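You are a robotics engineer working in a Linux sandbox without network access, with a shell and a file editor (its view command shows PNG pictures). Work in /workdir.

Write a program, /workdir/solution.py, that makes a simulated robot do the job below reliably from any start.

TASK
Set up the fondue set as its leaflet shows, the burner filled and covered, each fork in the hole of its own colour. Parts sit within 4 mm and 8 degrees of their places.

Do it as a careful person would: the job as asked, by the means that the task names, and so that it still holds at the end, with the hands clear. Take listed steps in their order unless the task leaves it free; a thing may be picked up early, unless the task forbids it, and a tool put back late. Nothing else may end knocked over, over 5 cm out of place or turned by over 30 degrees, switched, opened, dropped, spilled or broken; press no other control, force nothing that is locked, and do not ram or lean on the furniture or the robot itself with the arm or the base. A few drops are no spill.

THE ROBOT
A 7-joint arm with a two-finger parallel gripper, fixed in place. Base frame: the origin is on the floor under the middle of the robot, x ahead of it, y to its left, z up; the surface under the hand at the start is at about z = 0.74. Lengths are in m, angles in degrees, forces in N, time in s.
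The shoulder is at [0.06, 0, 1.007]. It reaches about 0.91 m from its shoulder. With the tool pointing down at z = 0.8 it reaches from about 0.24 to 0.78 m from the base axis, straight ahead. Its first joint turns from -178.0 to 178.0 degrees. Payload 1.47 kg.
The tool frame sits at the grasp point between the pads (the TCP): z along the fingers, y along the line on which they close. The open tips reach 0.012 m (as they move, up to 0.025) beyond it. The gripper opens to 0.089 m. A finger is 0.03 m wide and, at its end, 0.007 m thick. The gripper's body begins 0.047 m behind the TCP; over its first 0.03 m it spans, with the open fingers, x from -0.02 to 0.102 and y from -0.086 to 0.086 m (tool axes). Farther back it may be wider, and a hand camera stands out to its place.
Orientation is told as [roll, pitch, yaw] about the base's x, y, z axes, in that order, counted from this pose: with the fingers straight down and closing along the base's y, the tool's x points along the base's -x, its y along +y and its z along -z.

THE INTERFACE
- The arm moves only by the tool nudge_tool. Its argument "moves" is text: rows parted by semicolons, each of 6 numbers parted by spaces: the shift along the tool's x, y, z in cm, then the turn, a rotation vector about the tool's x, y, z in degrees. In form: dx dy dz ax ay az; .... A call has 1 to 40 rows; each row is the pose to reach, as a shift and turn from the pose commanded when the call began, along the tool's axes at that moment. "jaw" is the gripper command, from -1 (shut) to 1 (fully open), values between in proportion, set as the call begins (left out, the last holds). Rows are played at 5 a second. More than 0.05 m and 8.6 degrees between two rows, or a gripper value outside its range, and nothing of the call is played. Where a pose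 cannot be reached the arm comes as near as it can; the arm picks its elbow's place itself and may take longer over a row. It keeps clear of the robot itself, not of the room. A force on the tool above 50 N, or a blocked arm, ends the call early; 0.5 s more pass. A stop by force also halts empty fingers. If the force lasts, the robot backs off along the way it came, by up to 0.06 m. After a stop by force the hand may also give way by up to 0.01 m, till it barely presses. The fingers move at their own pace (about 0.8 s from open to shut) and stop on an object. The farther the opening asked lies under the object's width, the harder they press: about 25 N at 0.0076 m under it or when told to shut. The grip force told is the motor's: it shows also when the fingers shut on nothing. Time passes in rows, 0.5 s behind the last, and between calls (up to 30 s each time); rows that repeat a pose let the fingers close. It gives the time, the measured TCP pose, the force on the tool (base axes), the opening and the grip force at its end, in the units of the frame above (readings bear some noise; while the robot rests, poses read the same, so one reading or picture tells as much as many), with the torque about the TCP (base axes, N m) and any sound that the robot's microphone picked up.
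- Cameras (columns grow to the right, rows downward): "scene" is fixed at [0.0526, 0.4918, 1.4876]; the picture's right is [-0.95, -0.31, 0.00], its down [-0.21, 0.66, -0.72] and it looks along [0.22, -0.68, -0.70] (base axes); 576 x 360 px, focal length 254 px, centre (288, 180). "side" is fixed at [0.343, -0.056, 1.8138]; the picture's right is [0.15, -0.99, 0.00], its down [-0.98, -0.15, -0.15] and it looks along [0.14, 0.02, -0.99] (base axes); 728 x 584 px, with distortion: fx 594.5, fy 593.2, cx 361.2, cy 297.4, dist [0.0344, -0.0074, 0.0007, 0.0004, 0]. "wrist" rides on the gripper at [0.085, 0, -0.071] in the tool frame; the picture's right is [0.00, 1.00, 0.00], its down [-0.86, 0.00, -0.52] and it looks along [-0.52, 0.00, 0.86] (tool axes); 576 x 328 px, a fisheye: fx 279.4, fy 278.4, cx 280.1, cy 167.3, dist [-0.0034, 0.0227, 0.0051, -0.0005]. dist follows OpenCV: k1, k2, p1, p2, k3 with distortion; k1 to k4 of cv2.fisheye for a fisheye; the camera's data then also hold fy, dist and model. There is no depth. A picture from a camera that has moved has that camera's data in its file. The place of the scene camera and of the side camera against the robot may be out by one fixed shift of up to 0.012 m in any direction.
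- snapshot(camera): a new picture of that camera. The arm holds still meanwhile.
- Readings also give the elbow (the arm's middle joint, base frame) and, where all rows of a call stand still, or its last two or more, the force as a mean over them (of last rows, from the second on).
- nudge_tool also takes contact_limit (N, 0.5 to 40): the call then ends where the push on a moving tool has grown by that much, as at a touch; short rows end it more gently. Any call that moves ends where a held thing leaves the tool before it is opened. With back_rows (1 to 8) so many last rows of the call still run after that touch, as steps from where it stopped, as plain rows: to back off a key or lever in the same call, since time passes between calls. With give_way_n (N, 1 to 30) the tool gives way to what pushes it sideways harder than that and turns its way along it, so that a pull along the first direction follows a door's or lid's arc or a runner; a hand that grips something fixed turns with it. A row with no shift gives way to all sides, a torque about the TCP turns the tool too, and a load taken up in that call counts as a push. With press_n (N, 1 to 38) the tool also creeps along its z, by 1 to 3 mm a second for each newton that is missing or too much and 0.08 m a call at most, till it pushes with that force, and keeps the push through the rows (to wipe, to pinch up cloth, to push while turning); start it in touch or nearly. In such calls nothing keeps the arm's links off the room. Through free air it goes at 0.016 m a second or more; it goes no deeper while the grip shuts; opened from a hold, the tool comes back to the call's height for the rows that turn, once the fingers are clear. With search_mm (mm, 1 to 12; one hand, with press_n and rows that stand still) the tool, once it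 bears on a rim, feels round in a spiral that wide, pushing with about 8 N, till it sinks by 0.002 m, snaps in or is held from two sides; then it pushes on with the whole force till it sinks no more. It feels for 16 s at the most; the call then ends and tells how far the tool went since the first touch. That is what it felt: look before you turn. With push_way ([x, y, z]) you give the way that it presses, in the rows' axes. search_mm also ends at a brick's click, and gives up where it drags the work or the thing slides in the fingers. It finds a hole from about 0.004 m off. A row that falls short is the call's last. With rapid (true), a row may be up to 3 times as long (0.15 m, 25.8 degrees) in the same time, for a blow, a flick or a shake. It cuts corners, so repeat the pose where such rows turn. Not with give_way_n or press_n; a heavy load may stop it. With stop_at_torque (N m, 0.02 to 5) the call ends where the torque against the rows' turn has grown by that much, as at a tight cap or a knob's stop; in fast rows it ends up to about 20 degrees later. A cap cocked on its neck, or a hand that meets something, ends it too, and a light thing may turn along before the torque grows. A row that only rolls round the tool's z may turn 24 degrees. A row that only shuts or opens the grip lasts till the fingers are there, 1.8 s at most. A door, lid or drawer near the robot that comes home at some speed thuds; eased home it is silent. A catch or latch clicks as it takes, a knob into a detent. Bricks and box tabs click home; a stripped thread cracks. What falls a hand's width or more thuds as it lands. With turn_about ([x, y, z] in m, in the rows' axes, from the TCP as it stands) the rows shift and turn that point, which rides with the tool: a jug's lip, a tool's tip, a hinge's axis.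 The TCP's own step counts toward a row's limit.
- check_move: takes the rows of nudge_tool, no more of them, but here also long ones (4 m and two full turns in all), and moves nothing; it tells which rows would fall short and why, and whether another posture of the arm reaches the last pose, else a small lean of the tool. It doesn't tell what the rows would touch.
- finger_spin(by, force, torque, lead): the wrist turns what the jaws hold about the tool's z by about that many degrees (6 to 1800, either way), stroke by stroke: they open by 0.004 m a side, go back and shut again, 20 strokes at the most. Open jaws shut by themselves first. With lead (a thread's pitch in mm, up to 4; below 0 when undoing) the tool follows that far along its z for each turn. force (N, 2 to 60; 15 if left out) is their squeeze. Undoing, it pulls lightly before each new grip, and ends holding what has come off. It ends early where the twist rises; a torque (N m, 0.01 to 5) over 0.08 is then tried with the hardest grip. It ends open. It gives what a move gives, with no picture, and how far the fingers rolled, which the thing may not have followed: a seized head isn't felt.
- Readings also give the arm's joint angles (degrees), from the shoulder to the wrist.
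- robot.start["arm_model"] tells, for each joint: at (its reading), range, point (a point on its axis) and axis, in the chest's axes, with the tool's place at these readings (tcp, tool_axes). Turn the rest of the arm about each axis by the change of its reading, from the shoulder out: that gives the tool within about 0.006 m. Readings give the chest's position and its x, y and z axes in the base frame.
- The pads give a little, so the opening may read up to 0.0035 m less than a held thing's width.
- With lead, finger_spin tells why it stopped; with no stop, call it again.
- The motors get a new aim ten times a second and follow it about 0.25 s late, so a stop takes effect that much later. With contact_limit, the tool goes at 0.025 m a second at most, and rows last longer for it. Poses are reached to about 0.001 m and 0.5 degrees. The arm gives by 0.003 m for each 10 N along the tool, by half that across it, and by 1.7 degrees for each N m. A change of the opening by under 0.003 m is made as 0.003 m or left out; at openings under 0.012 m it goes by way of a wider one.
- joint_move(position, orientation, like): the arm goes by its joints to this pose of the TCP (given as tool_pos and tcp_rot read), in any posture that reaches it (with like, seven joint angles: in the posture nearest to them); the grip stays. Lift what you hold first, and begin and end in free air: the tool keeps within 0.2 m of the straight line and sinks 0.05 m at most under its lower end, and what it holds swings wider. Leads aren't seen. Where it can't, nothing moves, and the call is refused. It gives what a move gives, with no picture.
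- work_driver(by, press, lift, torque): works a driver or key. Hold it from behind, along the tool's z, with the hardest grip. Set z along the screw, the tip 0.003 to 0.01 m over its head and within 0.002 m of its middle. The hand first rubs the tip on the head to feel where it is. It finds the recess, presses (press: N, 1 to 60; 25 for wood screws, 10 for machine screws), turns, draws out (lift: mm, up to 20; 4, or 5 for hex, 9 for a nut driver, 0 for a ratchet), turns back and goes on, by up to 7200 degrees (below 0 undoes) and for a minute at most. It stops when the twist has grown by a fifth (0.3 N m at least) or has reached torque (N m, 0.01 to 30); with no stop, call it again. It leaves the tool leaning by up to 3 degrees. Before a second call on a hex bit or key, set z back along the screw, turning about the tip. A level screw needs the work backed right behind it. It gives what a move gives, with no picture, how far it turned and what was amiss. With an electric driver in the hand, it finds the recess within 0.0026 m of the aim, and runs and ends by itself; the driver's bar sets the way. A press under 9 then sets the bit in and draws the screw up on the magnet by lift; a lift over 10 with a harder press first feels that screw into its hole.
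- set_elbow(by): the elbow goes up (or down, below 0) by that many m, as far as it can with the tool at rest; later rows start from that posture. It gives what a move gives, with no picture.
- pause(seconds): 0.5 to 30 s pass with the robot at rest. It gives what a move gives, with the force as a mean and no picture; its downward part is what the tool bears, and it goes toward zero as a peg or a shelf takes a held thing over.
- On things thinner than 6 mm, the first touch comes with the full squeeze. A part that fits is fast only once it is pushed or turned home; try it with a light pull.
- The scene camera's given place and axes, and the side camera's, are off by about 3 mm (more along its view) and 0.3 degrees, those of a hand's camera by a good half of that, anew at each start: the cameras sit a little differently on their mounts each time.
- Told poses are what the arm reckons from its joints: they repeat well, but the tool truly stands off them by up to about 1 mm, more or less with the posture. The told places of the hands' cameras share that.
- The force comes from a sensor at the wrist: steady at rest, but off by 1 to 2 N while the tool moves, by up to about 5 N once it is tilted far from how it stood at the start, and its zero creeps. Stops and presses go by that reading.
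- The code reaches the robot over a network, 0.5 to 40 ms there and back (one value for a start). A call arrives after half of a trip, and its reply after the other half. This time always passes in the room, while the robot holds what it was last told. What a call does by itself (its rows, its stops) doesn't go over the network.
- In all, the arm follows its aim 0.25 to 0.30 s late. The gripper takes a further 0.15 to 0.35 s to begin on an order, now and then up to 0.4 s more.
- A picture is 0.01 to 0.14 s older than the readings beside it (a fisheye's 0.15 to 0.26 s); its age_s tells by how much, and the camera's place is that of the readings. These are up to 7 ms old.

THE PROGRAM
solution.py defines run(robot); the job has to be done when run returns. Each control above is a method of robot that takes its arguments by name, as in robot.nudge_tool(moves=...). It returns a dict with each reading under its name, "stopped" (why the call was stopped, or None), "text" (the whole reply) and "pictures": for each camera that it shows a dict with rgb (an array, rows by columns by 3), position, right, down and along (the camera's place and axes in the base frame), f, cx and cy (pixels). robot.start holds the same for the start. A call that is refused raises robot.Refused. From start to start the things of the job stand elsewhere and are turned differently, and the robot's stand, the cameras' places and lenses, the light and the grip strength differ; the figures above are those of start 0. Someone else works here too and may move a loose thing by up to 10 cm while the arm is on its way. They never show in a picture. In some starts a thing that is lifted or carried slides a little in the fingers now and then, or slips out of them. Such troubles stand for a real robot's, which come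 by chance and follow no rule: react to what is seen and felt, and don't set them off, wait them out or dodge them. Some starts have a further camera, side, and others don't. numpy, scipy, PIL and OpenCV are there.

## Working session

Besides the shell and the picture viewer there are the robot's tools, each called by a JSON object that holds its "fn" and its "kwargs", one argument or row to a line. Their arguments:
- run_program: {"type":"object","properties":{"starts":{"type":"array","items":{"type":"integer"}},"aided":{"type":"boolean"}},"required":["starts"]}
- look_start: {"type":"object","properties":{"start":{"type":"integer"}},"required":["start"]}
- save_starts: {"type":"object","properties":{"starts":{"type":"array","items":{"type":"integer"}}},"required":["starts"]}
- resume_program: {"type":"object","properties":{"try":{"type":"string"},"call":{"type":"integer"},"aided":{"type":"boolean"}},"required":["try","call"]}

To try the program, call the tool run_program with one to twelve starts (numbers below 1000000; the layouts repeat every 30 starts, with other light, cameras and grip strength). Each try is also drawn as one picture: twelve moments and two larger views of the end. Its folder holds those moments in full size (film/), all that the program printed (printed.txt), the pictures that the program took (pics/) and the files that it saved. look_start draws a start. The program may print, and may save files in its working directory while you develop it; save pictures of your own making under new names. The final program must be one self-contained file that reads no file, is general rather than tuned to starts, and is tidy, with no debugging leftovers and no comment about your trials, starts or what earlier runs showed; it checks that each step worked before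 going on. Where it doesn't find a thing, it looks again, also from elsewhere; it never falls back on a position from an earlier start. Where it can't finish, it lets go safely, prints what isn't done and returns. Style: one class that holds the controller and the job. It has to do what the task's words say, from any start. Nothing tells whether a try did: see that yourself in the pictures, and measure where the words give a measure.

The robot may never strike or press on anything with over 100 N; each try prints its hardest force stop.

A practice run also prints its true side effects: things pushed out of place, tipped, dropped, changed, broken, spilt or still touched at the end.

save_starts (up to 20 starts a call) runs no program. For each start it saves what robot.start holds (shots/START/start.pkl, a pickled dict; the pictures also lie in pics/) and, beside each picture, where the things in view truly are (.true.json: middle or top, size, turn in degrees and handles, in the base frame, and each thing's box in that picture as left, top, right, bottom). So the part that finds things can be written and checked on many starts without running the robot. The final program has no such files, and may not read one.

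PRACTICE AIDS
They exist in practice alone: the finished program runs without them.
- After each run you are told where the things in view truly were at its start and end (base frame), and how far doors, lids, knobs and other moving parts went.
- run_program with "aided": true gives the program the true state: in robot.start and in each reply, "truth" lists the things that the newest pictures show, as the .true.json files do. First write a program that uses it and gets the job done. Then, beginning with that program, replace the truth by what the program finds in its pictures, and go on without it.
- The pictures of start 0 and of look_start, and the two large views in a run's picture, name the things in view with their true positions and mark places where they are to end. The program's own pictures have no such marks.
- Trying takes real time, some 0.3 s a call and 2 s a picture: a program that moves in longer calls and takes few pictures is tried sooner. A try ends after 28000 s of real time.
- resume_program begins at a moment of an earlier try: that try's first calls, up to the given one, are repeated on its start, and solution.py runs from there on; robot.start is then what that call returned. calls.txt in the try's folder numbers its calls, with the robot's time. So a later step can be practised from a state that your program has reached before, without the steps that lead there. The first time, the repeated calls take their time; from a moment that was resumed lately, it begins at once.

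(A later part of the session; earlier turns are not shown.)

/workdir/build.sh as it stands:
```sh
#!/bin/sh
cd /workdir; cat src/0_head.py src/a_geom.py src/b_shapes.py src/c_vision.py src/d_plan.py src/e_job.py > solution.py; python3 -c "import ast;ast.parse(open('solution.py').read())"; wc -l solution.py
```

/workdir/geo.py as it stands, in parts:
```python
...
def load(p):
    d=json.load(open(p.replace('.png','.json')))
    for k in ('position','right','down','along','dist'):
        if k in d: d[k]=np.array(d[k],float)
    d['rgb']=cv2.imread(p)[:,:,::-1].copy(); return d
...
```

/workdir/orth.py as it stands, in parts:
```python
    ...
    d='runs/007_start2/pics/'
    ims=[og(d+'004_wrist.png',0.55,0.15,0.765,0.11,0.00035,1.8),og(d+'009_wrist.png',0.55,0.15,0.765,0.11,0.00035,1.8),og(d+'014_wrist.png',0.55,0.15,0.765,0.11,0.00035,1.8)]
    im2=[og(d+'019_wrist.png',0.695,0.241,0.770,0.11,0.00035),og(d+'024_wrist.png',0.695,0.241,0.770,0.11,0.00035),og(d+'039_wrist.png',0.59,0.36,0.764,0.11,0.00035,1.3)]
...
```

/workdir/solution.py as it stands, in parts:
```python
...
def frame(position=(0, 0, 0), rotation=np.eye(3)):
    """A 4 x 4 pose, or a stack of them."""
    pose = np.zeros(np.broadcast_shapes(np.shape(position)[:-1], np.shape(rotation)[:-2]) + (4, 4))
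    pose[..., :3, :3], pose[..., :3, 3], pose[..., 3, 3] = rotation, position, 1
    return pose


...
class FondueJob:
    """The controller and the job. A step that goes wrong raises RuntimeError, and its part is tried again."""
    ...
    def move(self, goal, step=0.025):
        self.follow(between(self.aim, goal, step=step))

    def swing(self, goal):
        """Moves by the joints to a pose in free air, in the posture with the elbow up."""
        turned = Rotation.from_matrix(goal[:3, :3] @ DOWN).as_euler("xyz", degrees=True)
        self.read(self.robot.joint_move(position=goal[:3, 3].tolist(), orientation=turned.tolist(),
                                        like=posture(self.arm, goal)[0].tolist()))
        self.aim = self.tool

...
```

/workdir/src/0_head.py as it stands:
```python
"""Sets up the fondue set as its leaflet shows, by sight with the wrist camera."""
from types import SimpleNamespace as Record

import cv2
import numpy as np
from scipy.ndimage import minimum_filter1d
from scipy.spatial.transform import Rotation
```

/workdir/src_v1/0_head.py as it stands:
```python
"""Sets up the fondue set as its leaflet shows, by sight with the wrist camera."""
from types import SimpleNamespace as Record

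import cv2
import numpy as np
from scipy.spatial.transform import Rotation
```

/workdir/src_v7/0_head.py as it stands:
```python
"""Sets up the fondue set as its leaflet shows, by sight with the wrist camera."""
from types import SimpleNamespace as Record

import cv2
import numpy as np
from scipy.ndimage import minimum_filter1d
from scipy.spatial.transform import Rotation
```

```bash
cd /workdir; ./build.sh; cp solution.py good_v7.py; cp -r src src_v7; cat >> solution.py <<'E'


def run(robot):
    import pickle
    start={**robot.start,'pictures':pickle.load(open('/workdir/shots/0/start.pkl','rb'))['pictures']}
    j=FondueJob(Record(start=start,Refused=robot.Refused,nudge_tool=robot.nudge_tool,joint_move=robot.joint_move))
    print(j.joints,j.tool[:3,3]); j.swing(j.aim); print(j.joints,j.tool[:3,3])
    j.move(frame([-.1,0,.03])@j.aim); print(j.joints,j.tool[:3,3])
E
```

```text
1548 solution.py
```

{"fn": "resume_program", "kwargs": {
  "try": "048_start123",
  "call": 94
}}

```text
start 123: the program ran to its end; ended at 179 s after 2 calls; force stops 0; side effects: none; picture: runs/052_start123/film.png
truly, at the start (base frame, m): burner cup middle [0.628, -0.104, 0.764], turned 87.0 degrees; fuel gel insert middle [0.525, -0.224, 0.767], turned 29.0 degrees; brass burner collar middle [0.754, -0.018, 0.764], turned -84.0 degrees; snuffer middle [0.638, -0.266, 0.764], turned 48.0 degrees; iron leg middle [0.48, 0.325, 0.805], turned -90.0 degrees; iron leg middle [0.48, 0.275, 0.805], turned -90.0 degrees; iron leg middle [0.48, 0.225, 0.805], turned -90.0 degrees; iron pot ring middle [0.59, 0.26, 0.758], turned -90.0 degrees; fondue pot middle [0.717, 0.434, 0.783], turned -171.0 degrees; fork ring middle [0.704, 0.17, 0.765], turned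 -90.0 degrees; red fondue fork middle [0.73, -0.12, 0.821], turned -90.0 degrees; yellow fondue fork middle [0.68, -0.165, 0.821], turned -90.0 degrees; green fondue fork middle [0.68, -0.075, 0.821], turned -90.0 degrees; blue fondue fork middle [0.73, -0.165, 0.821], turned -90.0 degrees; white fondue fork middle [0.68, -0.12, 0.821], turned -90.0 degrees; purple fondue fork middle [0.73, -0.075, 0.821], turned -90.0 degrees
truly, at the end (base frame, m): burner cup middle [0.549, 0.06, 0.773], turned 115.0 degrees; fuel gel insert middle [0.549, 0.06, 0.78], turned 58.0 degrees; brass burner collar middle [0.748, -0.019, 0.764], turned -81.0 degrees; snuffer middle [0.638, -0.266, 0.764], turned 48.0 degrees; iron leg middle [0.48, 0.325, 0.805], turned -90.0 degrees; iron leg middle [0.48, 0.275, 0.805], turned -90.0 degrees; iron leg middle [0.48, 0.225, 0.805], turned -90.0 degrees; iron pot ring middle [0.59, 0.26, 0.758], turned -90.0 degrees; fondue pot middle [0.717, 0.434, 0.783], turned -171.0 degrees; fork ring middle [0.704, 0.17, 0.765], turned -90.0 degrees; red fondue fork middle [0.73, -0.12, 0.821], turned -90.0 degrees; yellow fondue fork middle [0.68, -0.165, 0.821], turned -90.0 degrees; green fondue fork middle [0.68, -0.075, 0.821], turned -90.0 degrees; blue fondue fork middle [0.73, -0.165, 0.821], turned -90.0 degrees; white fondue fork middle [0.68, -0.12, 0.821], turned -90.0 degrees; purple fondue fork middle [0.73, -0.075, 0.821], turned -90.0 degrees
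[0.3, 77.9, -11.9, -4.6, 5.4, 109.9, -65.0] [ 0.7252 -0.0146  0.9395]
[1.5, 48.5, -0.9, 49.8, -5.7, 85.3, -62.8] [ 0.7253 -0.0139  0.9394]
[1.5, 21.0, -0.6, 88.9, -6.5, 73.5, -61.3] [ 0.6243 -0.0147  0.9688]
```

```bash
cd /workdir; ./build.sh; cmp solution.py good_v7.py && echo same; awk 'length>125' solution.py | wc -l; grep -c "pickle\|open(" solution.py
```

```text
1548 solution.py
same
0
0
```

{"fn": "run_program", "kwargs": {
  "starts": [153,178,127,128,129,130]
}}

```text
start 153: the program ran to its end; ended at 806 s after 467 calls; force stops 0; side effects: none; picture: runs/053_start153/film.png
truly, at the start (base frame, m): burner cup middle [0.628, -0.104, 0.764], turned 87.0 degrees; fuel gel insert middle [0.525, -0.224, 0.767], turned 29.0 degrees; brass burner collar middle [0.754, -0.018, 0.764], turned -84.0 degrees; snuffer middle [0.638, -0.266, 0.764], turned 48.0 degrees; iron leg middle [0.48, 0.325, 0.805], turned -90.0 degrees; iron leg middle [0.48, 0.275, 0.805], turned -90.0 degrees; iron leg middle [0.48, 0.225, 0.805], turned -90.0 degrees; iron pot ring middle [0.59, 0.26, 0.758], turned -90.0 degrees; fondue pot middle [0.717, 0.434, 0.783], turned -171.0 degrees; fork ring middle [0.704, 0.17, 0.765], turned -90.0 degrees; red fondue fork middle [0.73, -0.12, 0.821], turned -90.0 degrees; yellow fondue fork middle [0.68, -0.165, 0.821], turned -90.0 degrees; green fondue fork middle [0.68, -0.075, 0.821], turned -90.0 degrees; blue fondue fork middle [0.73, -0.165, 0.821], turned -90.0 degrees; white fondue fork middle [0.68, -0.12, 0.821], turned -90.0 degrees; purple fondue fork middle [0.73, -0.075, 0.821], turned -90.0 degrees
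truly, at the end (base frame, m): burner cup middle [0.549, 0.06, 0.773], turned 116.0 degrees; fuel gel insert middle [0.55, 0.061, 0.78], turned 43.0 degrees; brass burner collar middle [0.549, 0.06, 0.79], turned -84.0 degrees; snuffer middle [0.549, 0.061, 0.809], turned 79.0 degrees; iron leg middle [0.514, 0.121, 0.812], turned -120.0 degrees; iron leg middle [0.515, 0.0, 0.812], turned 119.0 degrees; iron leg middle [0.619, 0.06, 0.812], turned -135.0 degrees; iron pot ring middle [0.56, 0.06, 0.857], turned -90.0 degrees; fondue pot middle [0.551, 0.06, 0.889], turned 93.0 degrees; fork ring middle [0.551, 0.06, 0.929], turned -90.0 degrees; red fondue fork middle [0.551, 0.021, 0.934], turned -90.0 degrees; yellow fondue fork middle [0.585, 0.04, 0.934], turned -89.0 degrees; green fondue fork middle [0.584, 0.079, 0.934], turned -90.0 degrees; blue fondue fork middle [0.55, 0.099, 0.934], turned -89.0 degrees; white fondue fork middle [0.516, 0.079, 0.934], turned -90.0 degrees; purple fondue fork middle [0.517, 0.04, 0.934], turned -90.0 degrees
leg 2: it slipped out of the fingers
The fondue set is set up.

start 178: the program ran to its end; ended at 768 s after 445 calls; force stops 0; side effects: none; picture: runs/053_start178/film.png
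truly, at the start (base frame, m): burner cup middle [0.58, 0.052, 0.764], turned 166.0 degrees; fuel gel insert middle [0.586, -0.105, 0.767], turned 16.0 degrees; brass burner collar middle [0.749, 0.152, 0.764], turned -169.0 degrees; snuffer middle [0.753, -0.066, 0.764], turned 24.0 degrees; iron leg middle [0.48, 0.475, 0.805], turned -90.0 degrees; iron leg middle [0.48, 0.425, 0.805], turned -90.0 degrees; iron leg middle [0.48, 0.375, 0.805], turned -90.0 degrees; iron pot ring middle [0.59, 0.41, 0.758], turned -90.0 degrees; fondue pot middle [0.702, 0.488, 0.785], turned -90.0 degrees; fork ring middle [0.704, 0.32, 0.765], turned -90.0 degrees; red fondue fork middle [0.73, 0.03, 0.821], turned -90.0 degrees; yellow fondue fork middle [0.68, -0.015, 0.821], turned -90.0 degrees; green fondue fork middle [0.68, 0.075, 0.821], turned -90.0 degrees; blue fondue fork middle [0.73, -0.015, 0.821], turned -90.0 degrees; white fondue fork middle [0.68, 0.03, 0.821], turned -90.0 degrees; purple fondue fork middle [0.73, 0.075, 0.821], turned -90.0 degrees
truly, at the end (base frame, m): burner cup middle [0.551, 0.211, 0.773], turned 151.0 degrees; fuel gel insert middle [0.55, 0.211, 0.78], turned 30.0 degrees; brass burner collar middle [0.551, 0.21, 0.79], turned -96.0 degrees; snuffer middle [0.552, 0.209, 0.809], turned 57.0 degrees; iron leg middle [0.515, 0.27, 0.812], turned -120.0 degrees; iron leg middle [0.515, 0.149, 0.812], turned -135.0 degrees; iron leg middle [0.62, 0.21, 0.812], turned -135.0 degrees; iron pot ring middle [0.561, 0.21, 0.857], turned -90.0 degrees; fondue pot middle [0.552, 0.211, 0.889], turned -89.0 degrees; fork ring middle [0.551, 0.21, 0.929], turned -90.0 degrees; red fondue fork middle [0.55, 0.171, 0.934], turned -89.0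 degrees; yellow fondue fork middle [0.585, 0.191, 0.934], turned -89.0 degrees; green fondue fork middle [0.584, 0.229, 0.934], turned -91.0 degrees; blue fondue fork middle [0.551, 0.249, 0.934], turned -90.0 degrees; white fondue fork middle [0.517, 0.23, 0.934], turned -90.0 degrees; purple fondue fork middle [0.517, 0.191, 0.934], turned -89.0 degrees
The fondue set is set up.

start 127: the program ran to its end; ended at 754 s after 439 calls; force stops 0; side effects: none; picture: runs/053_start127/film.png
truly, at the start (base frame, m): burner cup middle [0.45, -0.145, 0.764], turned 57.0 degrees; fuel gel insert middle [0.674, -0.302, 0.767], turned -119.0 degrees; brass burner collar middle [0.71, -0.047, 0.764], turned -71.0 degrees; snuffer middle [0.465, -0.301, 0.764], turned 153.0 degrees; iron leg middle [0.48, 0.275, 0.805], turned -90.0 degrees; iron leg middle [0.48, 0.225, 0.805], turned -90.0 degrees; iron leg middle [0.48, 0.175, 0.805], turned -90.0 degrees; iron pot ring middle [0.59, 0.21, 0.758], turned -90.0 degrees; fondue pot middle [0.725, 0.386, 0.783], turned -24.0 degrees; fork ring middle [0.704, 0.12, 0.765], turned -90.0 degrees; red fondue fork middle [0.73, -0.17, 0.821], turned -90.0 degrees; yellow fondue fork middle [0.68, -0.215, 0.821], turned -90.0 degrees; green fondue fork middle [0.68, -0.125, 0.821], turned -90.0 degrees; blue fondue fork middle [0.73, -0.215, 0.821], turned -90.0 degrees; white fondue fork middle [0.68, -0.17, 0.821], turned -90.0 degrees; purple fondue fork middle [0.73, -0.125, 0.821], turned -90.0 degrees
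truly, at the end (base frame, m): burner cup middle [0.55, 0.01, 0.773], turned 88.0 degrees; fuel gel insert middle [0.55, 0.01, 0.78], turned -89.0 degrees; brass burner collar middle [0.549, 0.01, 0.79], turned -86.0 degrees; iron leg middle [0.515, 0.071, 0.812], turned -120.0 degrees; iron leg middle [0.515, -0.05, 0.812], turned -134.0 degrees; iron leg middle [0.62, 0.01, 0.812], turned -120.0 degrees; iron pot ring middle [0.56, 0.01, 0.857], turned -90.0 degrees; fondue pot middle [0.552, 0.01, 0.889], turned -89.0 degrees; fork ring middle [0.551, 0.01, 0.929], turned -90.0 degrees; red fondue fork middle [0.551, -0.028, 0.934], turned -90.0 degrees; yellow fondue fork middle [0.585, -0.01, 0.934], turned -90.0 degrees; green fondue fork middle [0.585, 0.029, 0.934], turned -90.0 degrees; blue fondue fork middle [0.551, 0.05, 0.934], turned -90.0 degrees; white fondue fork middle [0.517, 0.03, 0.934], turned -90.0 degrees; purple fondue fork middle [0.517, -0.009, 0.934], turned -90.0 degrees; fondue stand foot middle [0.55, 0.01, 0.762], turned -90.0 degrees
The fondue set is set up.

start 128: the program ran to its end; ended at 780 s after 399 calls; force stops 0; side effects: fd leg1 is still touched; picture: runs/053_start128/film.png
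truly, at the start (base frame, m): burner cup middle [0.655, -0.204, 0.764], turned -38.0 degrees; fuel gel insert middle [0.462, -0.053, 0.767], turned -61.0 degrees; brass burner collar middle [0.58, -0.04, 0.764], turned -90.0 degrees; snuffer middle [0.763, -0.209, 0.764], turned -39.0 degrees; iron leg middle [0.48, 0.375, 0.805], turned -90.0 degrees; iron leg middle [0.48, 0.325, 0.805], turned -90.0 degrees; iron leg middle [0.48, 0.275, 0.805], turned -90.0 degrees; iron pot ring middle [0.59, 0.31, 0.758], turned -90.0 degrees; fondue pot middle [0.595, 0.486, 0.783], turned -179.0 degrees; fork ring middle [0.704, 0.22, 0.765], turned -90.0 degrees; red fondue fork middle [0.73, -0.07, 0.821], turned -90.0 degrees; yellow fondue fork middle [0.68, -0.115, 0.821], turned -90.0 degrees; green fondue fork middle [0.68, -0.025, 0.821], turned -90.0 degrees; blue fondue fork middle [0.73, -0.115, 0.821], turned -90.0 degrees; white fondue fork middle [0.68, -0.07, 0.821], turned -90.0 degrees; purple fondue fork middle [0.73, -0.025, 0.821], turned -90.0 degrees
truly, at the end (base frame, m): burner cup middle [0.55, 0.109, 0.773], turned -23.0 degrees; fuel gel insert middle [0.551, 0.109, 0.78], turned -46.0 degrees; brass burner collar middle [0.549, 0.109, 0.79], turned -105.0 degrees; snuffer middle [0.55, 0.11, 0.809], turned -9.0 degrees; iron leg middle [0.479, 0.364, 0.806], turned -15.0 degrees; iron leg middle [0.135, 0.166, 0.748], turned -149.0 degrees; iron leg middle [0.621, 0.109, 0.812], turned 30.0 degrees; iron pot ring middle [0.594, 0.307, 0.758], turned -93.0 degrees; fondue pot middle [0.595, 0.486, 0.782], turned -179.0 degrees; fork ring middle [0.704, 0.22, 0.765], turned -90.0 degrees; red fondue fork middle [0.73, -0.07, 0.821], turned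 -90.0 degrees; yellow fondue fork middle [0.68, -0.115, 0.821], turned -90.0 degrees; green fondue fork middle [0.68, -0.025, 0.821], turned -90.0 degrees; blue fondue fork middle [0.73, -0.115, 0.821], turned -90.0 degrees; white fondue fork middle [0.68, -0.07, 0.821], turned -90.0 degrees; purple fondue fork middle [0.73, -0.025, 0.821], turned -90.0 degrees
leg 1: it slipped out of the fingers
Stopped: leg 2: it was not found. Not done: leg 2, leg 3, pot ring, pot, fork ring, blue fork, white fork, green fork, purple fork, yellow fork, red fork.

start 129: the program ran to its end; ended at 765 s after 445 calls; force stops 0; side effects: none; picture: runs/053_start129/film.png
truly, at the start (base frame, m): burner cup middle [0.536, -0.117, 0.764], turned -179.0 degrees; fuel gel insert middle [0.628, -0.098, 0.767], turned -101.0 degrees; brass burner collar middle [0.482, 0.049, 0.764], turned -92.0 degrees; snuffer middle [0.704, -0.117, 0.764], turned 113.0 degrees; iron leg middle [0.48, 0.475, 0.805], turned -90.0 degrees; iron leg middle [0.48, 0.425, 0.805], turned -90.0 degrees; iron leg middle [0.48, 0.375, 0.805], turned -90.0 degrees; iron pot ring middle [0.59, 0.41, 0.758], turned -90.0 degrees; fondue pot middle [0.702, 0.488, 0.785], turned -90.0 degrees; fork ring middle [0.715, 0.182, 0.765], turned 89.0 degrees; red fondue fork middle [0.73, 0.03, 0.821], turned -90.0 degrees; yellow fondue fork middle [0.68, -0.015, 0.821], turned -90.0 degrees; green fondue fork middle [0.68, 0.075, 0.821], turned -90.0 degrees; blue fondue fork middle [0.73, -0.015, 0.821], turned -90.0 degrees; white fondue fork middle [0.68, 0.03, 0.821], turned -90.0 degrees; purple fondue fork middle [0.73, 0.075, 0.821], turned -90.0 degrees
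truly, at the end (base frame, m): burner cup middle [0.55, 0.211, 0.773], turned -179.0 degrees; fuel gel insert middle [0.551, 0.21, 0.78], turned -86.0 degrees; brass burner collar middle [0.549, 0.21, 0.79], turned -92.0 degrees; snuffer middle [0.549, 0.21, 0.809], turned 129.0 degrees; iron leg middle [0.516, 0.149, 0.812], turned -135.0 degrees; iron leg middle [0.514, 0.271, 0.812], turned -135.0 degrees; iron leg middle [0.62, 0.211, 0.812], turned -135.0 degrees; iron pot ring middle [0.56, 0.21, 0.857], turned -90.0 degrees; fondue pot middle [0.551, 0.212, 0.889], turned -92.0 degrees; fork ring middle [0.551, 0.21, 0.929], turned -90.0 degrees; red fondue fork middle [0.55, 0.171, 0.934], turned -89.0 degrees; yellow fondue fork middle [0.584, 0.191, 0.934], turned -90.0 degrees; green fondue fork middle [0.584, 0.229, 0.934], turned -90.0 degrees; blue fondue fork middle [0.55, 0.249, 0.934], turned -90.0 degrees; white fondue fork middle [0.516, 0.23, 0.934], turned -90.0 degrees; purple fondue fork middle [0.516, 0.191, 0.934], turned -89.0 degrees
The fondue set is set up.

start 130: the program ran to its end; ended at 746 s after 443 calls; force stops 0; side effects: none; picture: runs/053_start130/film.png
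truly, at the start (base frame, m): burner cup middle [0.651, -0.266, 0.764], turned 92.0 degrees; fuel gel insert middle [0.578, -0.138, 0.767], turned 177.0 degrees; brass burner collar middle [0.698, 0.02, 0.764], turned -91.0 degrees; snuffer middle [0.462, -0.155, 0.764], turned 61.0 degrees; iron leg middle [0.48, 0.275, 0.805], turned -90.0 degrees; iron leg middle [0.48, 0.225, 0.805], turned -90.0 degrees; iron leg middle [0.48, 0.175, 0.805], turned -90.0 degrees; iron pot ring middle [0.59, 0.21, 0.758], turned -90.0 degrees; fondue pot middle [0.702, 0.288, 0.785], turned -90.0 degrees; fork ring middle [0.704, 0.12, 0.765], turned -90.0 degrees; red fondue fork middle [0.73, -0.17, 0.821], turned -90.0 degrees; yellow fondue fork middle [0.68, -0.215, 0.821], turned -90.0 degrees; green fondue fork middle [0.68, -0.125, 0.821], turned -90.0 degrees; blue fondue fork middle [0.73, -0.215, 0.821], turned -90.0 degrees; white fondue fork middle [0.68, -0.17, 0.821], turned -90.0 degrees; purple fondue fork middle [0.73, -0.125, 0.821], turned -90.0 degrees
truly, at the end (base frame, m): burner cup middle [0.55, 0.01, 0.773], turned 108.0 degrees; fuel gel insert middle [0.55, 0.01, 0.78], turned -168.0 degrees; brass burner collar middle [0.55, 0.011, 0.79], turned -91.0 degrees; snuffer middle [0.55, 0.01, 0.809], turned 91.0 degrees; iron leg middle [0.514, 0.07, 0.812], turned -120.0 degrees; iron leg middle [0.515, -0.051, 0.812], turned -134.0 degrees; iron leg middle [0.62, 0.01, 0.812], turned -120.0 degrees; iron pot ring middle [0.56, 0.011, 0.857], turned -90.0 degrees; fondue pot middle [0.55, 0.009, 0.889], turned -92.0 degrees; fork ring middle [0.55, 0.01, 0.929], turned -90.0 degrees; red fondue fork middle [0.55, -0.029, 0.934], turned -89.0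 degrees; yellow fondue fork middle [0.584, -0.009, 0.934], turned -90.0 degrees; green fondue fork middle [0.584, 0.03, 0.934], turned -90.0 degrees; blue fondue fork middle [0.55, 0.05, 0.934], turned -90.0 degrees; white fondue fork middle [0.516, 0.029, 0.934], turned -90.0 degrees; purple fondue fork middle [0.516, -0.01, 0.934], turned -90.0 degrees
The fondue set is set up.
```

View /workdir/runs/053_start128/film.png

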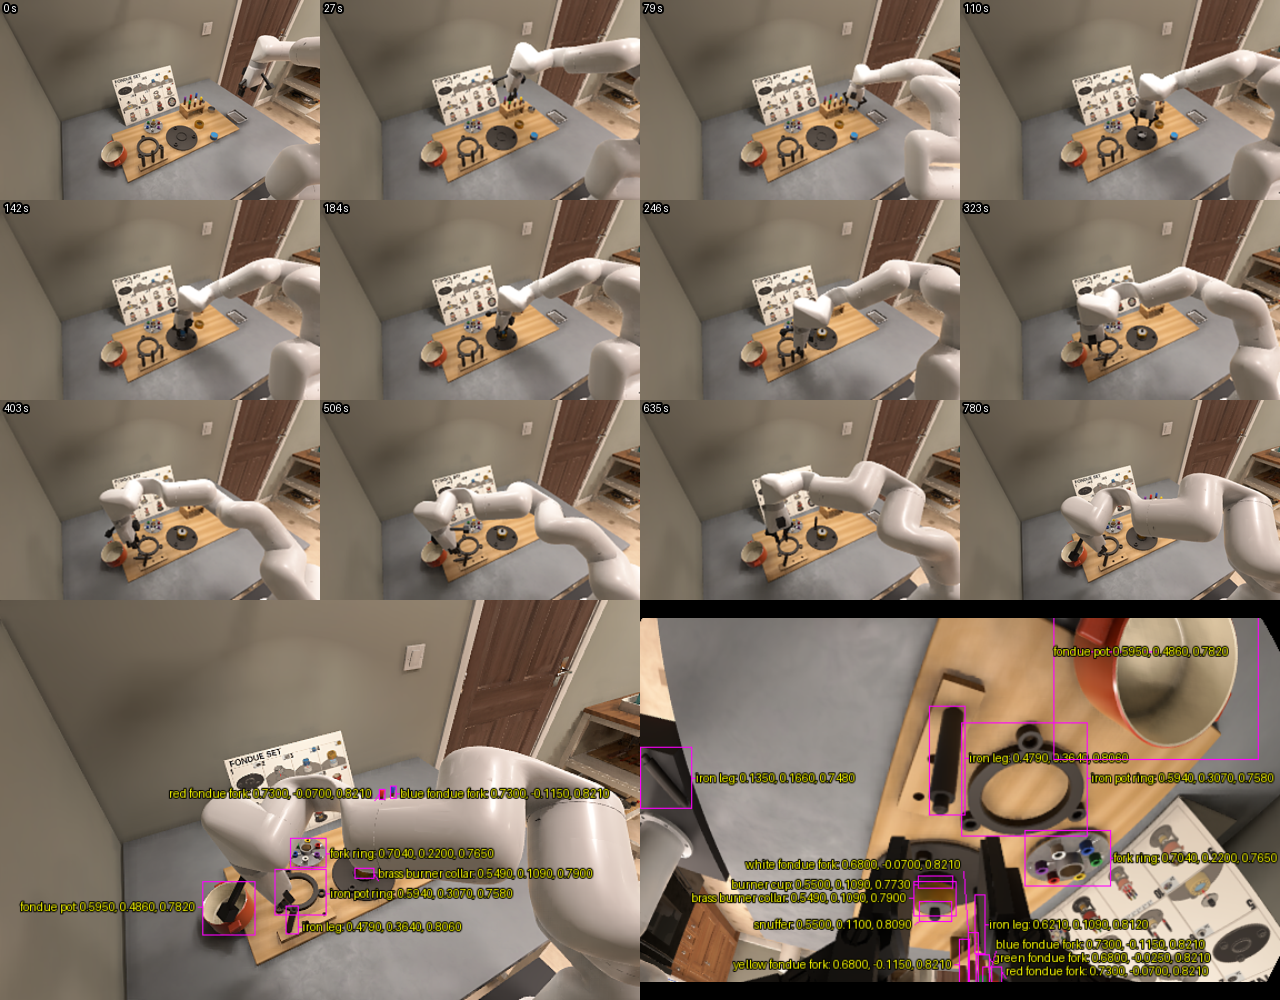

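```bash
cd /workdir; sed -n 135,260p runs/053_start128/calls.txt | awk '{printf "%s:%.0f%s ", $1,$2,substr($4,1,1)}'; echo; ls runs/053_start128/pics | grep png | sed 's/_wrist.png//' | tr '\n' ' '
```

```text
135:236s 136:237n 137:246n 138:248n 139:249n 140:250n 141:250n 142:252n 143:254n 144:255n 145:256n 146:258n 147:258s 148:264n 149:266n 150:266s 151:272n 152:273n 153:273s 154:276n 155:278n 156:278s 157:287n 158:291n 159:292n 160:292s 161:302n 162:303n 163:303s 164:306n 165:307n 166:307s 167:310n 168:311n 169:311s 170:323n 171:327n 172:328n 173:328s 174:330n 175:331n 176:331s 177:333n 178:337n 179:340n 180:342n 181:342n 182:346n 183:348n 184:348s 185:354n 186:355n 187:355s 188:357n 189:358n 190:358s 191:362n 192:362n 193:362s 194:371n 195:372n 196:372s 197:374n 198:375n 199:375s 200:376n 201:379n 202:383n 203:384n 204:385n 205:387n 206:388n 207:388s 208:395n 209:396n 210:396s 211:398n 212:399n 213:399s 214:402n 215:403n 216:403s 217:412n 218:413n 219:413s 220:415n 221:416n 222:416s 223:417n 224:420n 225:424n 226:425n 227:426n 228:429n 229:430n 230:430s 231:437n 232:438n 233:438s 234:442n 235:443n 236:443s 237:446n 238:447n 239:447s 240:455n 241:456n 242:456s 243:458n 244:459n 245:459s 246:460n 247:464n 248:469n 249:470n 250:471n 251:474n 252:475n 253:475s 254:481n 255:482n 256:482s 257:485n 258:486n 259:486s 260:490n 
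000_scene.png 000_side.png 000 003 007 011 014 018 021 025 029 033 036 041 045 056 067 071 074 085 095 100 103 112 123 128 131 141 151 156 159 172 176 179 182 187 191 194 197 202 205 214 217 220 224 227 230 239 242 245 249 252 255 264 267 270 273 277 280 288 292 295 298 304 307 316 326 330 333 336 340 344 348 352 357 360 363 367 370 374 377 380 384 387 390 394 398 401 404 407 411 414 417 420 423 426 429 434 437 440 443 
```

```bash
cd /workdir; cat > sheet.py <<'E'
import cv2,numpy as np,json,sys,glob
r=sys.argv[1]; ims=[]
for n in map(int,sys.argv[2:]):
    im=cv2.imread(f'runs/{r}/pics/{n:03d}_wrist.png'); cv2.putText(im,f'{n}',(5,22),0,0.8,(0,0,255),2); ims.append(im)
while len(ims)%3: ims.append(0*ims[0])
cv2.imwrite('v/m.png',np.vstack([np.hstack(ims[i:i+3]) for i in range(0,len(ims),3)]))
E
python sheet.py 053_start128 159 172 176 179 182 187 191 194 197 202 205 214; sed -n 125,146p runs/053_start128/calls.txt | awk '{printf "%s:%.1f%s ", $1,$2,substr($4,1,1)}'
```

```text
125:224.2n 126:225.4n 127:226.4n 128:226.4s 129:229.8n 130:232.0n 131:233.0n 132:233.0s 133:235.3n 134:236.3n 135:236.3s 136:237.4n 137:245.8n 138:247.5n 139:248.7n 140:249.8n 141:250.5n 142:252.3n 143:253.9n 144:254.7n 145:256.5n 146:257.5n 
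```

View /workdir/v/m.png

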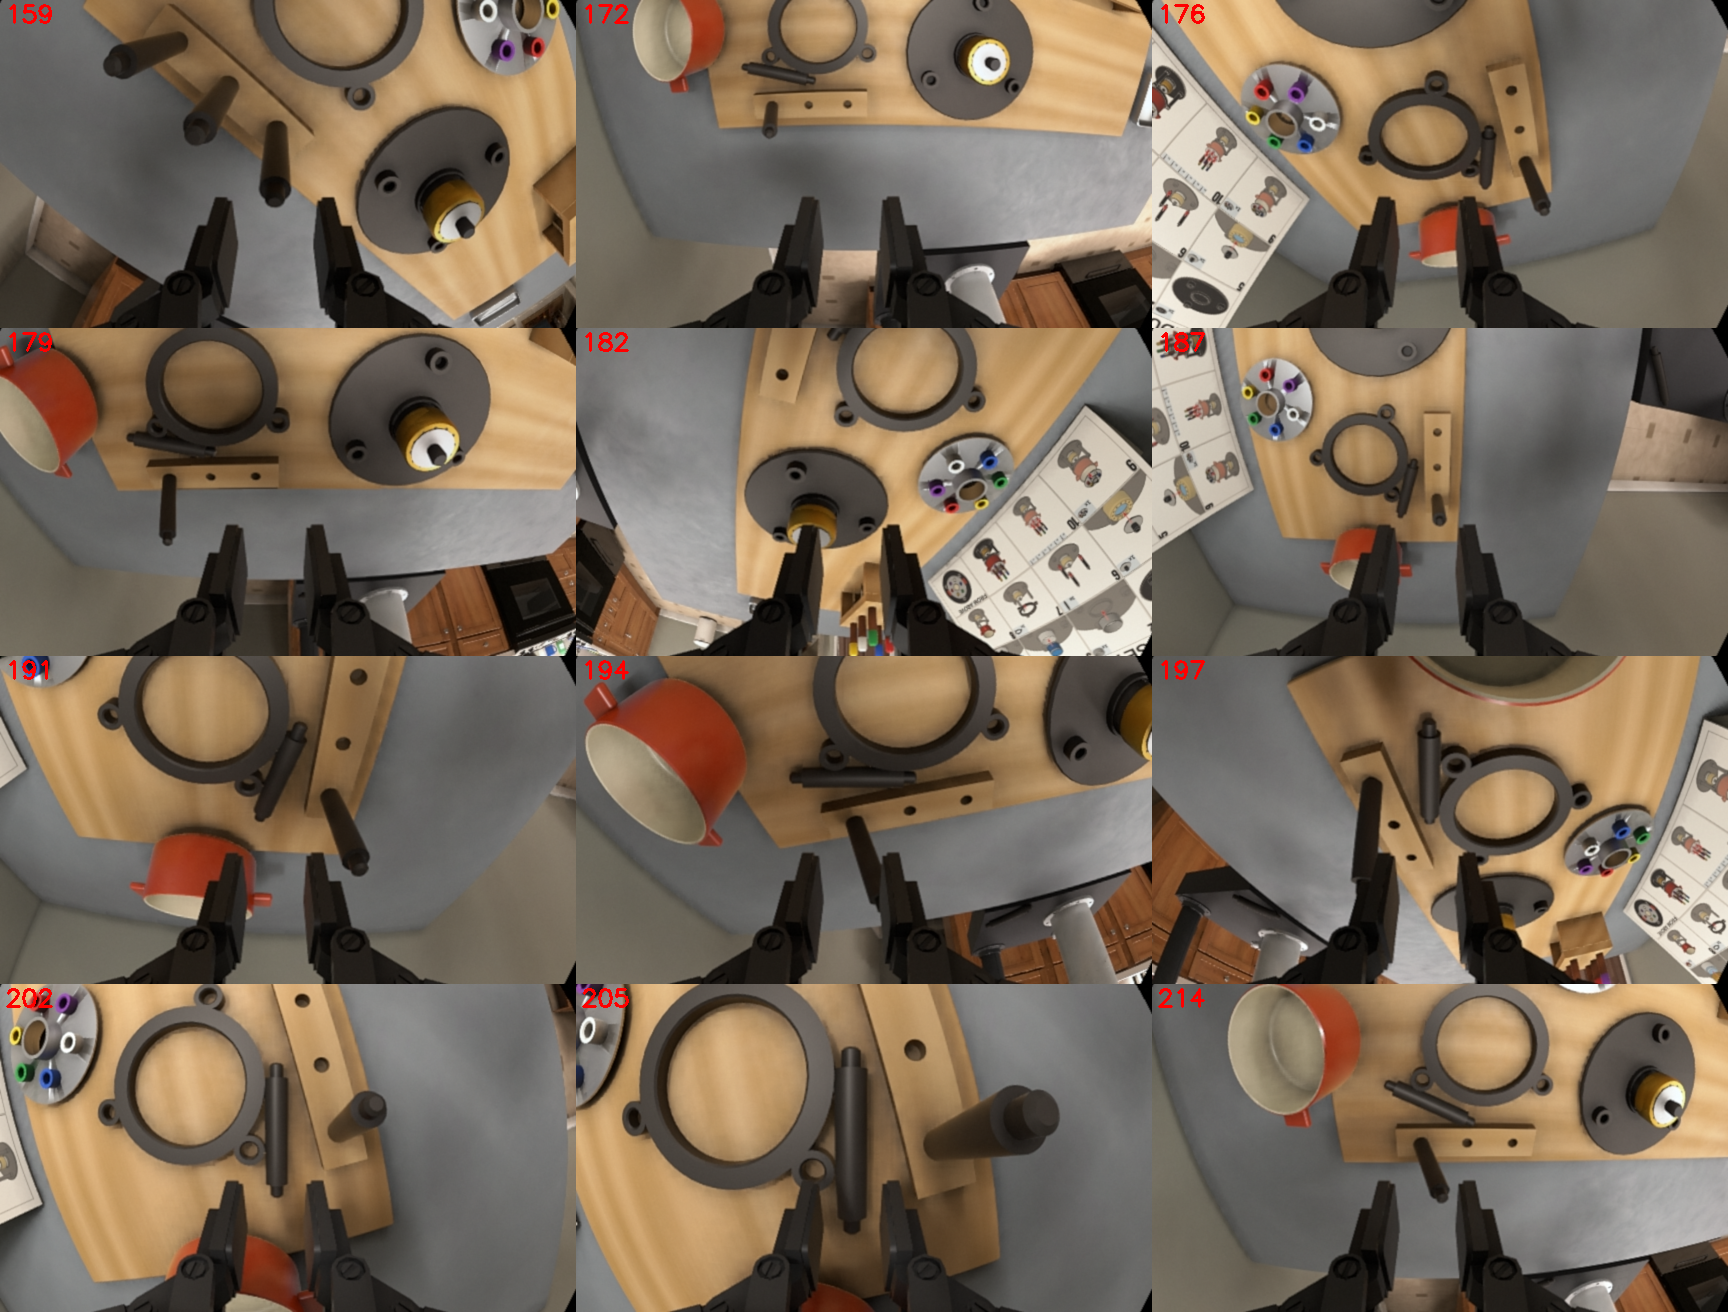

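```bash
cd /workdir; cat > solution.py <<'E'
def run(robot):
    r=robot.start; print(r['text'][:700])
    robot.snapshot(camera='wrist')
E
```

```text
(no output)
```

{"fn": "resume_program", "kwargs": {
  "try": "053_start128",
  "call": 141
}}

```text
start 128: the program ran to its end; ended at 250 s after 1 calls; force stops 0; side effects: fd leg1 is still touched; picture: runs/054_start128/film.png
truly, at the start (base frame, m): burner cup middle [0.655, -0.204, 0.764], turned -38.0 degrees; fuel gel insert middle [0.462, -0.053, 0.767], turned -61.0 degrees; brass burner collar middle [0.58, -0.04, 0.764], turned -90.0 degrees; snuffer middle [0.763, -0.209, 0.764], turned -39.0 degrees; iron leg middle [0.48, 0.375, 0.805], turned -90.0 degrees; iron leg middle [0.48, 0.325, 0.805], turned -90.0 degrees; iron leg middle [0.48, 0.275, 0.805], turned -90.0 degrees; iron pot ring middle [0.59, 0.31, 0.758], turned -90.0 degrees; fondue pot middle [0.595, 0.486, 0.783], turned -179.0 degrees; fork ring middle [0.704, 0.22, 0.765], turned -90.0 degrees; red fondue fork middle [0.73, -0.07, 0.821], turned -90.0 degrees; yellow fondue fork middle [0.68, -0.115, 0.821], turned -90.0 degrees; green fondue fork middle [0.68, -0.025, 0.821], turned -90.0 degrees; blue fondue fork middle [0.73, -0.115, 0.821], turned -90.0 degrees; white fondue fork middle [0.68, -0.07, 0.821], turned -90.0 degrees; purple fondue fork middle [0.73, -0.025, 0.821], turned -90.0 degrees
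truly, at the end (base frame, m): burner cup middle [0.55, 0.109, 0.773], turned -23.0 degrees; fuel gel insert middle [0.551, 0.109, 0.78], turned -46.0 degrees; brass burner collar middle [0.549, 0.109, 0.79], turned -105.0 degrees; snuffer middle [0.55, 0.11, 0.809], turned -9.0 degrees; iron leg middle [0.479, 0.363, 0.806], turned -15.0 degrees; iron leg middle [0.375, 0.317, 0.749], turned -148.0 degrees; iron leg middle [0.515, 0.365, 0.761], turned -15.0 degrees; iron pot ring middle [0.59, 0.309, 0.758], turned -90.0 degrees; fondue pot middle [0.595, 0.486, 0.783], turned -179.0 degrees; fork ring middle [0.704, 0.22, 0.765], turned -90.0 degrees; red fondue fork middle [0.73, -0.07, 0.821], turned -90.0 degrees; yellow fondue fork middle [0.68, -0.115, 0.821], turned -90.0 degrees; green fondue fork middle [0.68, -0.025, 0.821], turned -90.0 degrees; blue fondue fork middle [0.73, -0.115, 0.821], turned -90.0 degrees; white fondue fork middle [0.68, -0.07, 0.821], turned -90.0 degrees; purple fondue fork middle [0.73, -0.025, 0.821], turned -90.0 degrees
t: 250.5
tool_pos: [0.4884, 0.2646, 0.883]
tcp_rot: [0.1, -0.3, -136.7]
ft_force: [-0.4, -0.2, 0.1]
wrist_torque: [0.02, -0.06, -0.02]
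width: 0.0
grasp_force: 21.0
joint angles: [1.0, 14.1, 32.5, 116.3, -9.7, 52.4, -4.6]
elbow: [0.174, 0.0301, 1.2799]
joints allow a turn about the tool's z of: [180.0, -200.0]
chest position: [0.0, -0.0001, 1.0071]
chest axes: [[1.0, 0.0, 0.0], [0.0, 1.0, 0.0], [0.0, 0.0, 1.0]]
stopped in row 1: the held thing left the tool; the commanded pose is now the measured one
```

{"fn": "resume_program", "kwargs": {
  "try": "053_start128",
  "call": 139
}}

```text
start 128: the program ran to its end; ended at 249 s after 1 calls; force stops 0; side effects: fd leg2 is still touched; picture: runs/055_start128/film.png
truly, at the start (base frame, m): burner cup middle [0.655, -0.204, 0.764], turned -38.0 degrees; fuel gel insert middle [0.462, -0.053, 0.767], turned -61.0 degrees; brass burner collar middle [0.58, -0.04, 0.764], turned -90.0 degrees; snuffer middle [0.763, -0.209, 0.764], turned -39.0 degrees; iron leg middle [0.48, 0.375, 0.805], turned -90.0 degrees; iron leg middle [0.48, 0.325, 0.805], turned -90.0 degrees; iron leg middle [0.48, 0.275, 0.805], turned -90.0 degrees; iron pot ring middle [0.59, 0.31, 0.758], turned -90.0 degrees; fondue pot middle [0.595, 0.486, 0.783], turned -179.0 degrees; fork ring middle [0.704, 0.22, 0.765], turned -90.0 degrees; red fondue fork middle [0.73, -0.07, 0.821], turned -90.0 degrees; yellow fondue fork middle [0.68, -0.115, 0.821], turned -90.0 degrees; green fondue fork middle [0.68, -0.025, 0.821], turned -90.0 degrees; blue fondue fork middle [0.73, -0.115, 0.821], turned -90.0 degrees; white fondue fork middle [0.68, -0.07, 0.821], turned -90.0 degrees; purple fondue fork middle [0.73, -0.025, 0.821], turned -90.0 degrees
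truly, at the end (base frame, m): burner cup middle [0.55, 0.11, 0.773], turned -23.0 degrees; fuel gel insert middle [0.551, 0.11, 0.78], turned -46.0 degrees; brass burner collar middle [0.549, 0.109, 0.79], turned -105.0 degrees; snuffer middle [0.55, 0.11, 0.809], turned -9.0 degrees; iron leg middle [0.48, 0.375, 0.805], turned -90.0 degrees; iron leg middle [0.48, 0.325, 0.805], turned -90.0 degrees; iron leg middle [0.48, 0.275, 0.809], turned -90.0 degrees; iron pot ring middle [0.59, 0.31, 0.758], turned -90.0 degrees; fondue pot middle [0.595, 0.486, 0.783], turned -179.0 degrees; fork ring middle [0.704, 0.22, 0.765], turned -90.0 degrees; red fondue fork middle [0.73, -0.07, 0.821], turned -90.0 degrees; yellow fondue fork middle [0.68, -0.115, 0.821], turned -90.0 degrees; green fondue fork middle [0.68, -0.025, 0.821], turned -90.0 degrees; blue fondue fork middle [0.73, -0.115, 0.821], turned -90.0 degrees; white fondue fork middle [0.68, -0.07, 0.821], turned -90.0 degrees; purple fondue fork middle [0.73, -0.025, 0.821], turned -90.0 degrees
t: 248.7
tool_pos: [0.4797, 0.2742, 0.8572]
tcp_rot: [0.0, 0.1, -135.3]
ft_force: [-0.5, -0.4, -1.2]
wrist_torque: [0.06, -0.07, -0.01]
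width: 0.0163
grasp_force: 27.9
joint angles: [2.1, 16.2, 32.6, 118.8, -11.6, 48.0, -3.3]
elbow: [0.183, 0.0331, 1.2759]
joints allow a turn about the tool's z of: [180.0, -200.0]
chest position: [0.0, -0.0001, 1.0071]
chest axes: [[1.0, 0.0, 0.0], [0.0, 1.0, 0.0], [0.0, 0.0, 1.0]]
```

{"fn": "resume_program", "kwargs": {
  "try": "053_start128",
  "call": 140
}}

```text
start 128: the program ran to its end; ended at 250 s after 1 calls; force stops 0; side effects: fd leg2 is still touched; picture: runs/056_start128/film.png
truly, at the start (base frame, m): burner cup middle [0.655, -0.204, 0.764], turned -38.0 degrees; fuel gel insert middle [0.462, -0.053, 0.767], turned -61.0 degrees; brass burner collar middle [0.58, -0.04, 0.764], turned -90.0 degrees; snuffer middle [0.763, -0.209, 0.764], turned -39.0 degrees; iron leg middle [0.48, 0.375, 0.805], turned -90.0 degrees; iron leg middle [0.48, 0.325, 0.805], turned -90.0 degrees; iron leg middle [0.48, 0.275, 0.805], turned -90.0 degrees; iron pot ring middle [0.59, 0.31, 0.758], turned -90.0 degrees; fondue pot middle [0.595, 0.486, 0.783], turned -179.0 degrees; fork ring middle [0.704, 0.22, 0.765], turned -90.0 degrees; red fondue fork middle [0.73, -0.07, 0.821], turned -90.0 degrees; yellow fondue fork middle [0.68, -0.115, 0.821], turned -90.0 degrees; green fondue fork middle [0.68, -0.025, 0.821], turned -90.0 degrees; blue fondue fork middle [0.73, -0.115, 0.821], turned -90.0 degrees; white fondue fork middle [0.68, -0.07, 0.821], turned -90.0 degrees; purple fondue fork middle [0.73, -0.025, 0.821], turned -90.0 degrees
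truly, at the end (base frame, m): burner cup middle [0.55, 0.11, 0.773], turned -23.0 degrees; brass burner collar middle [0.549, 0.109, 0.79], turned -105.0 degrees; snuffer middle [0.55, 0.11, 0.809], turned -9.0 degrees; iron leg middle [0.48, 0.375, 0.805], turned -90.0 degrees; iron leg middle [0.48, 0.325, 0.805], turned -90.0 degrees; iron leg middle [0.48, 0.274, 0.834], turned -90.0 degrees; iron pot ring middle [0.59, 0.31, 0.758], turned -90.0 degrees; fondue pot middle [0.595, 0.486, 0.783], turned -179.0 degrees; fork ring middle [0.704, 0.22, 0.765], turned -90.0 degrees; red fondue fork middle [0.73, -0.07, 0.821], turned -90.0 degrees; yellow fondue fork middle [0.68, -0.115, 0.821], turned -90.0 degrees; green fondue fork middle [0.68, -0.025, 0.821], turned -90.0 degrees; blue fondue fork middle [0.73, -0.115, 0.821], turned -90.0 degrees; white fondue fork middle [0.68, -0.07, 0.821], turned -90.0 degrees; purple fondue fork middle [0.73, -0.025, 0.821], turned -90.0 degrees; fondue stand foot middle [0.55, 0.11, 0.762], turned -90.0 degrees
t: 249.8
tool_pos: [0.4799, 0.274, 0.8816]
tcp_rot: [0.0, 0.2, -135.3]
ft_force: [-0.4, -0.2, -1.3]
wrist_torque: [0.02, -0.05, -0.02]
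width: 0.0163
grasp_force: 27.9
joint angles: [1.4, 13.6, 33.3, 117.4, -9.5, 51.4, -4.8]
elbow: [0.171, 0.0321, 1.2809]
joints allow a turn about the tool's z of: [180.0, -200.0]
chest position: [0.0, -0.0001, 1.0071]
chest axes: [[1.0, 0.0, 0.0], [0.0, 1.0, 0.0], [0.0, 0.0, 1.0]]
```

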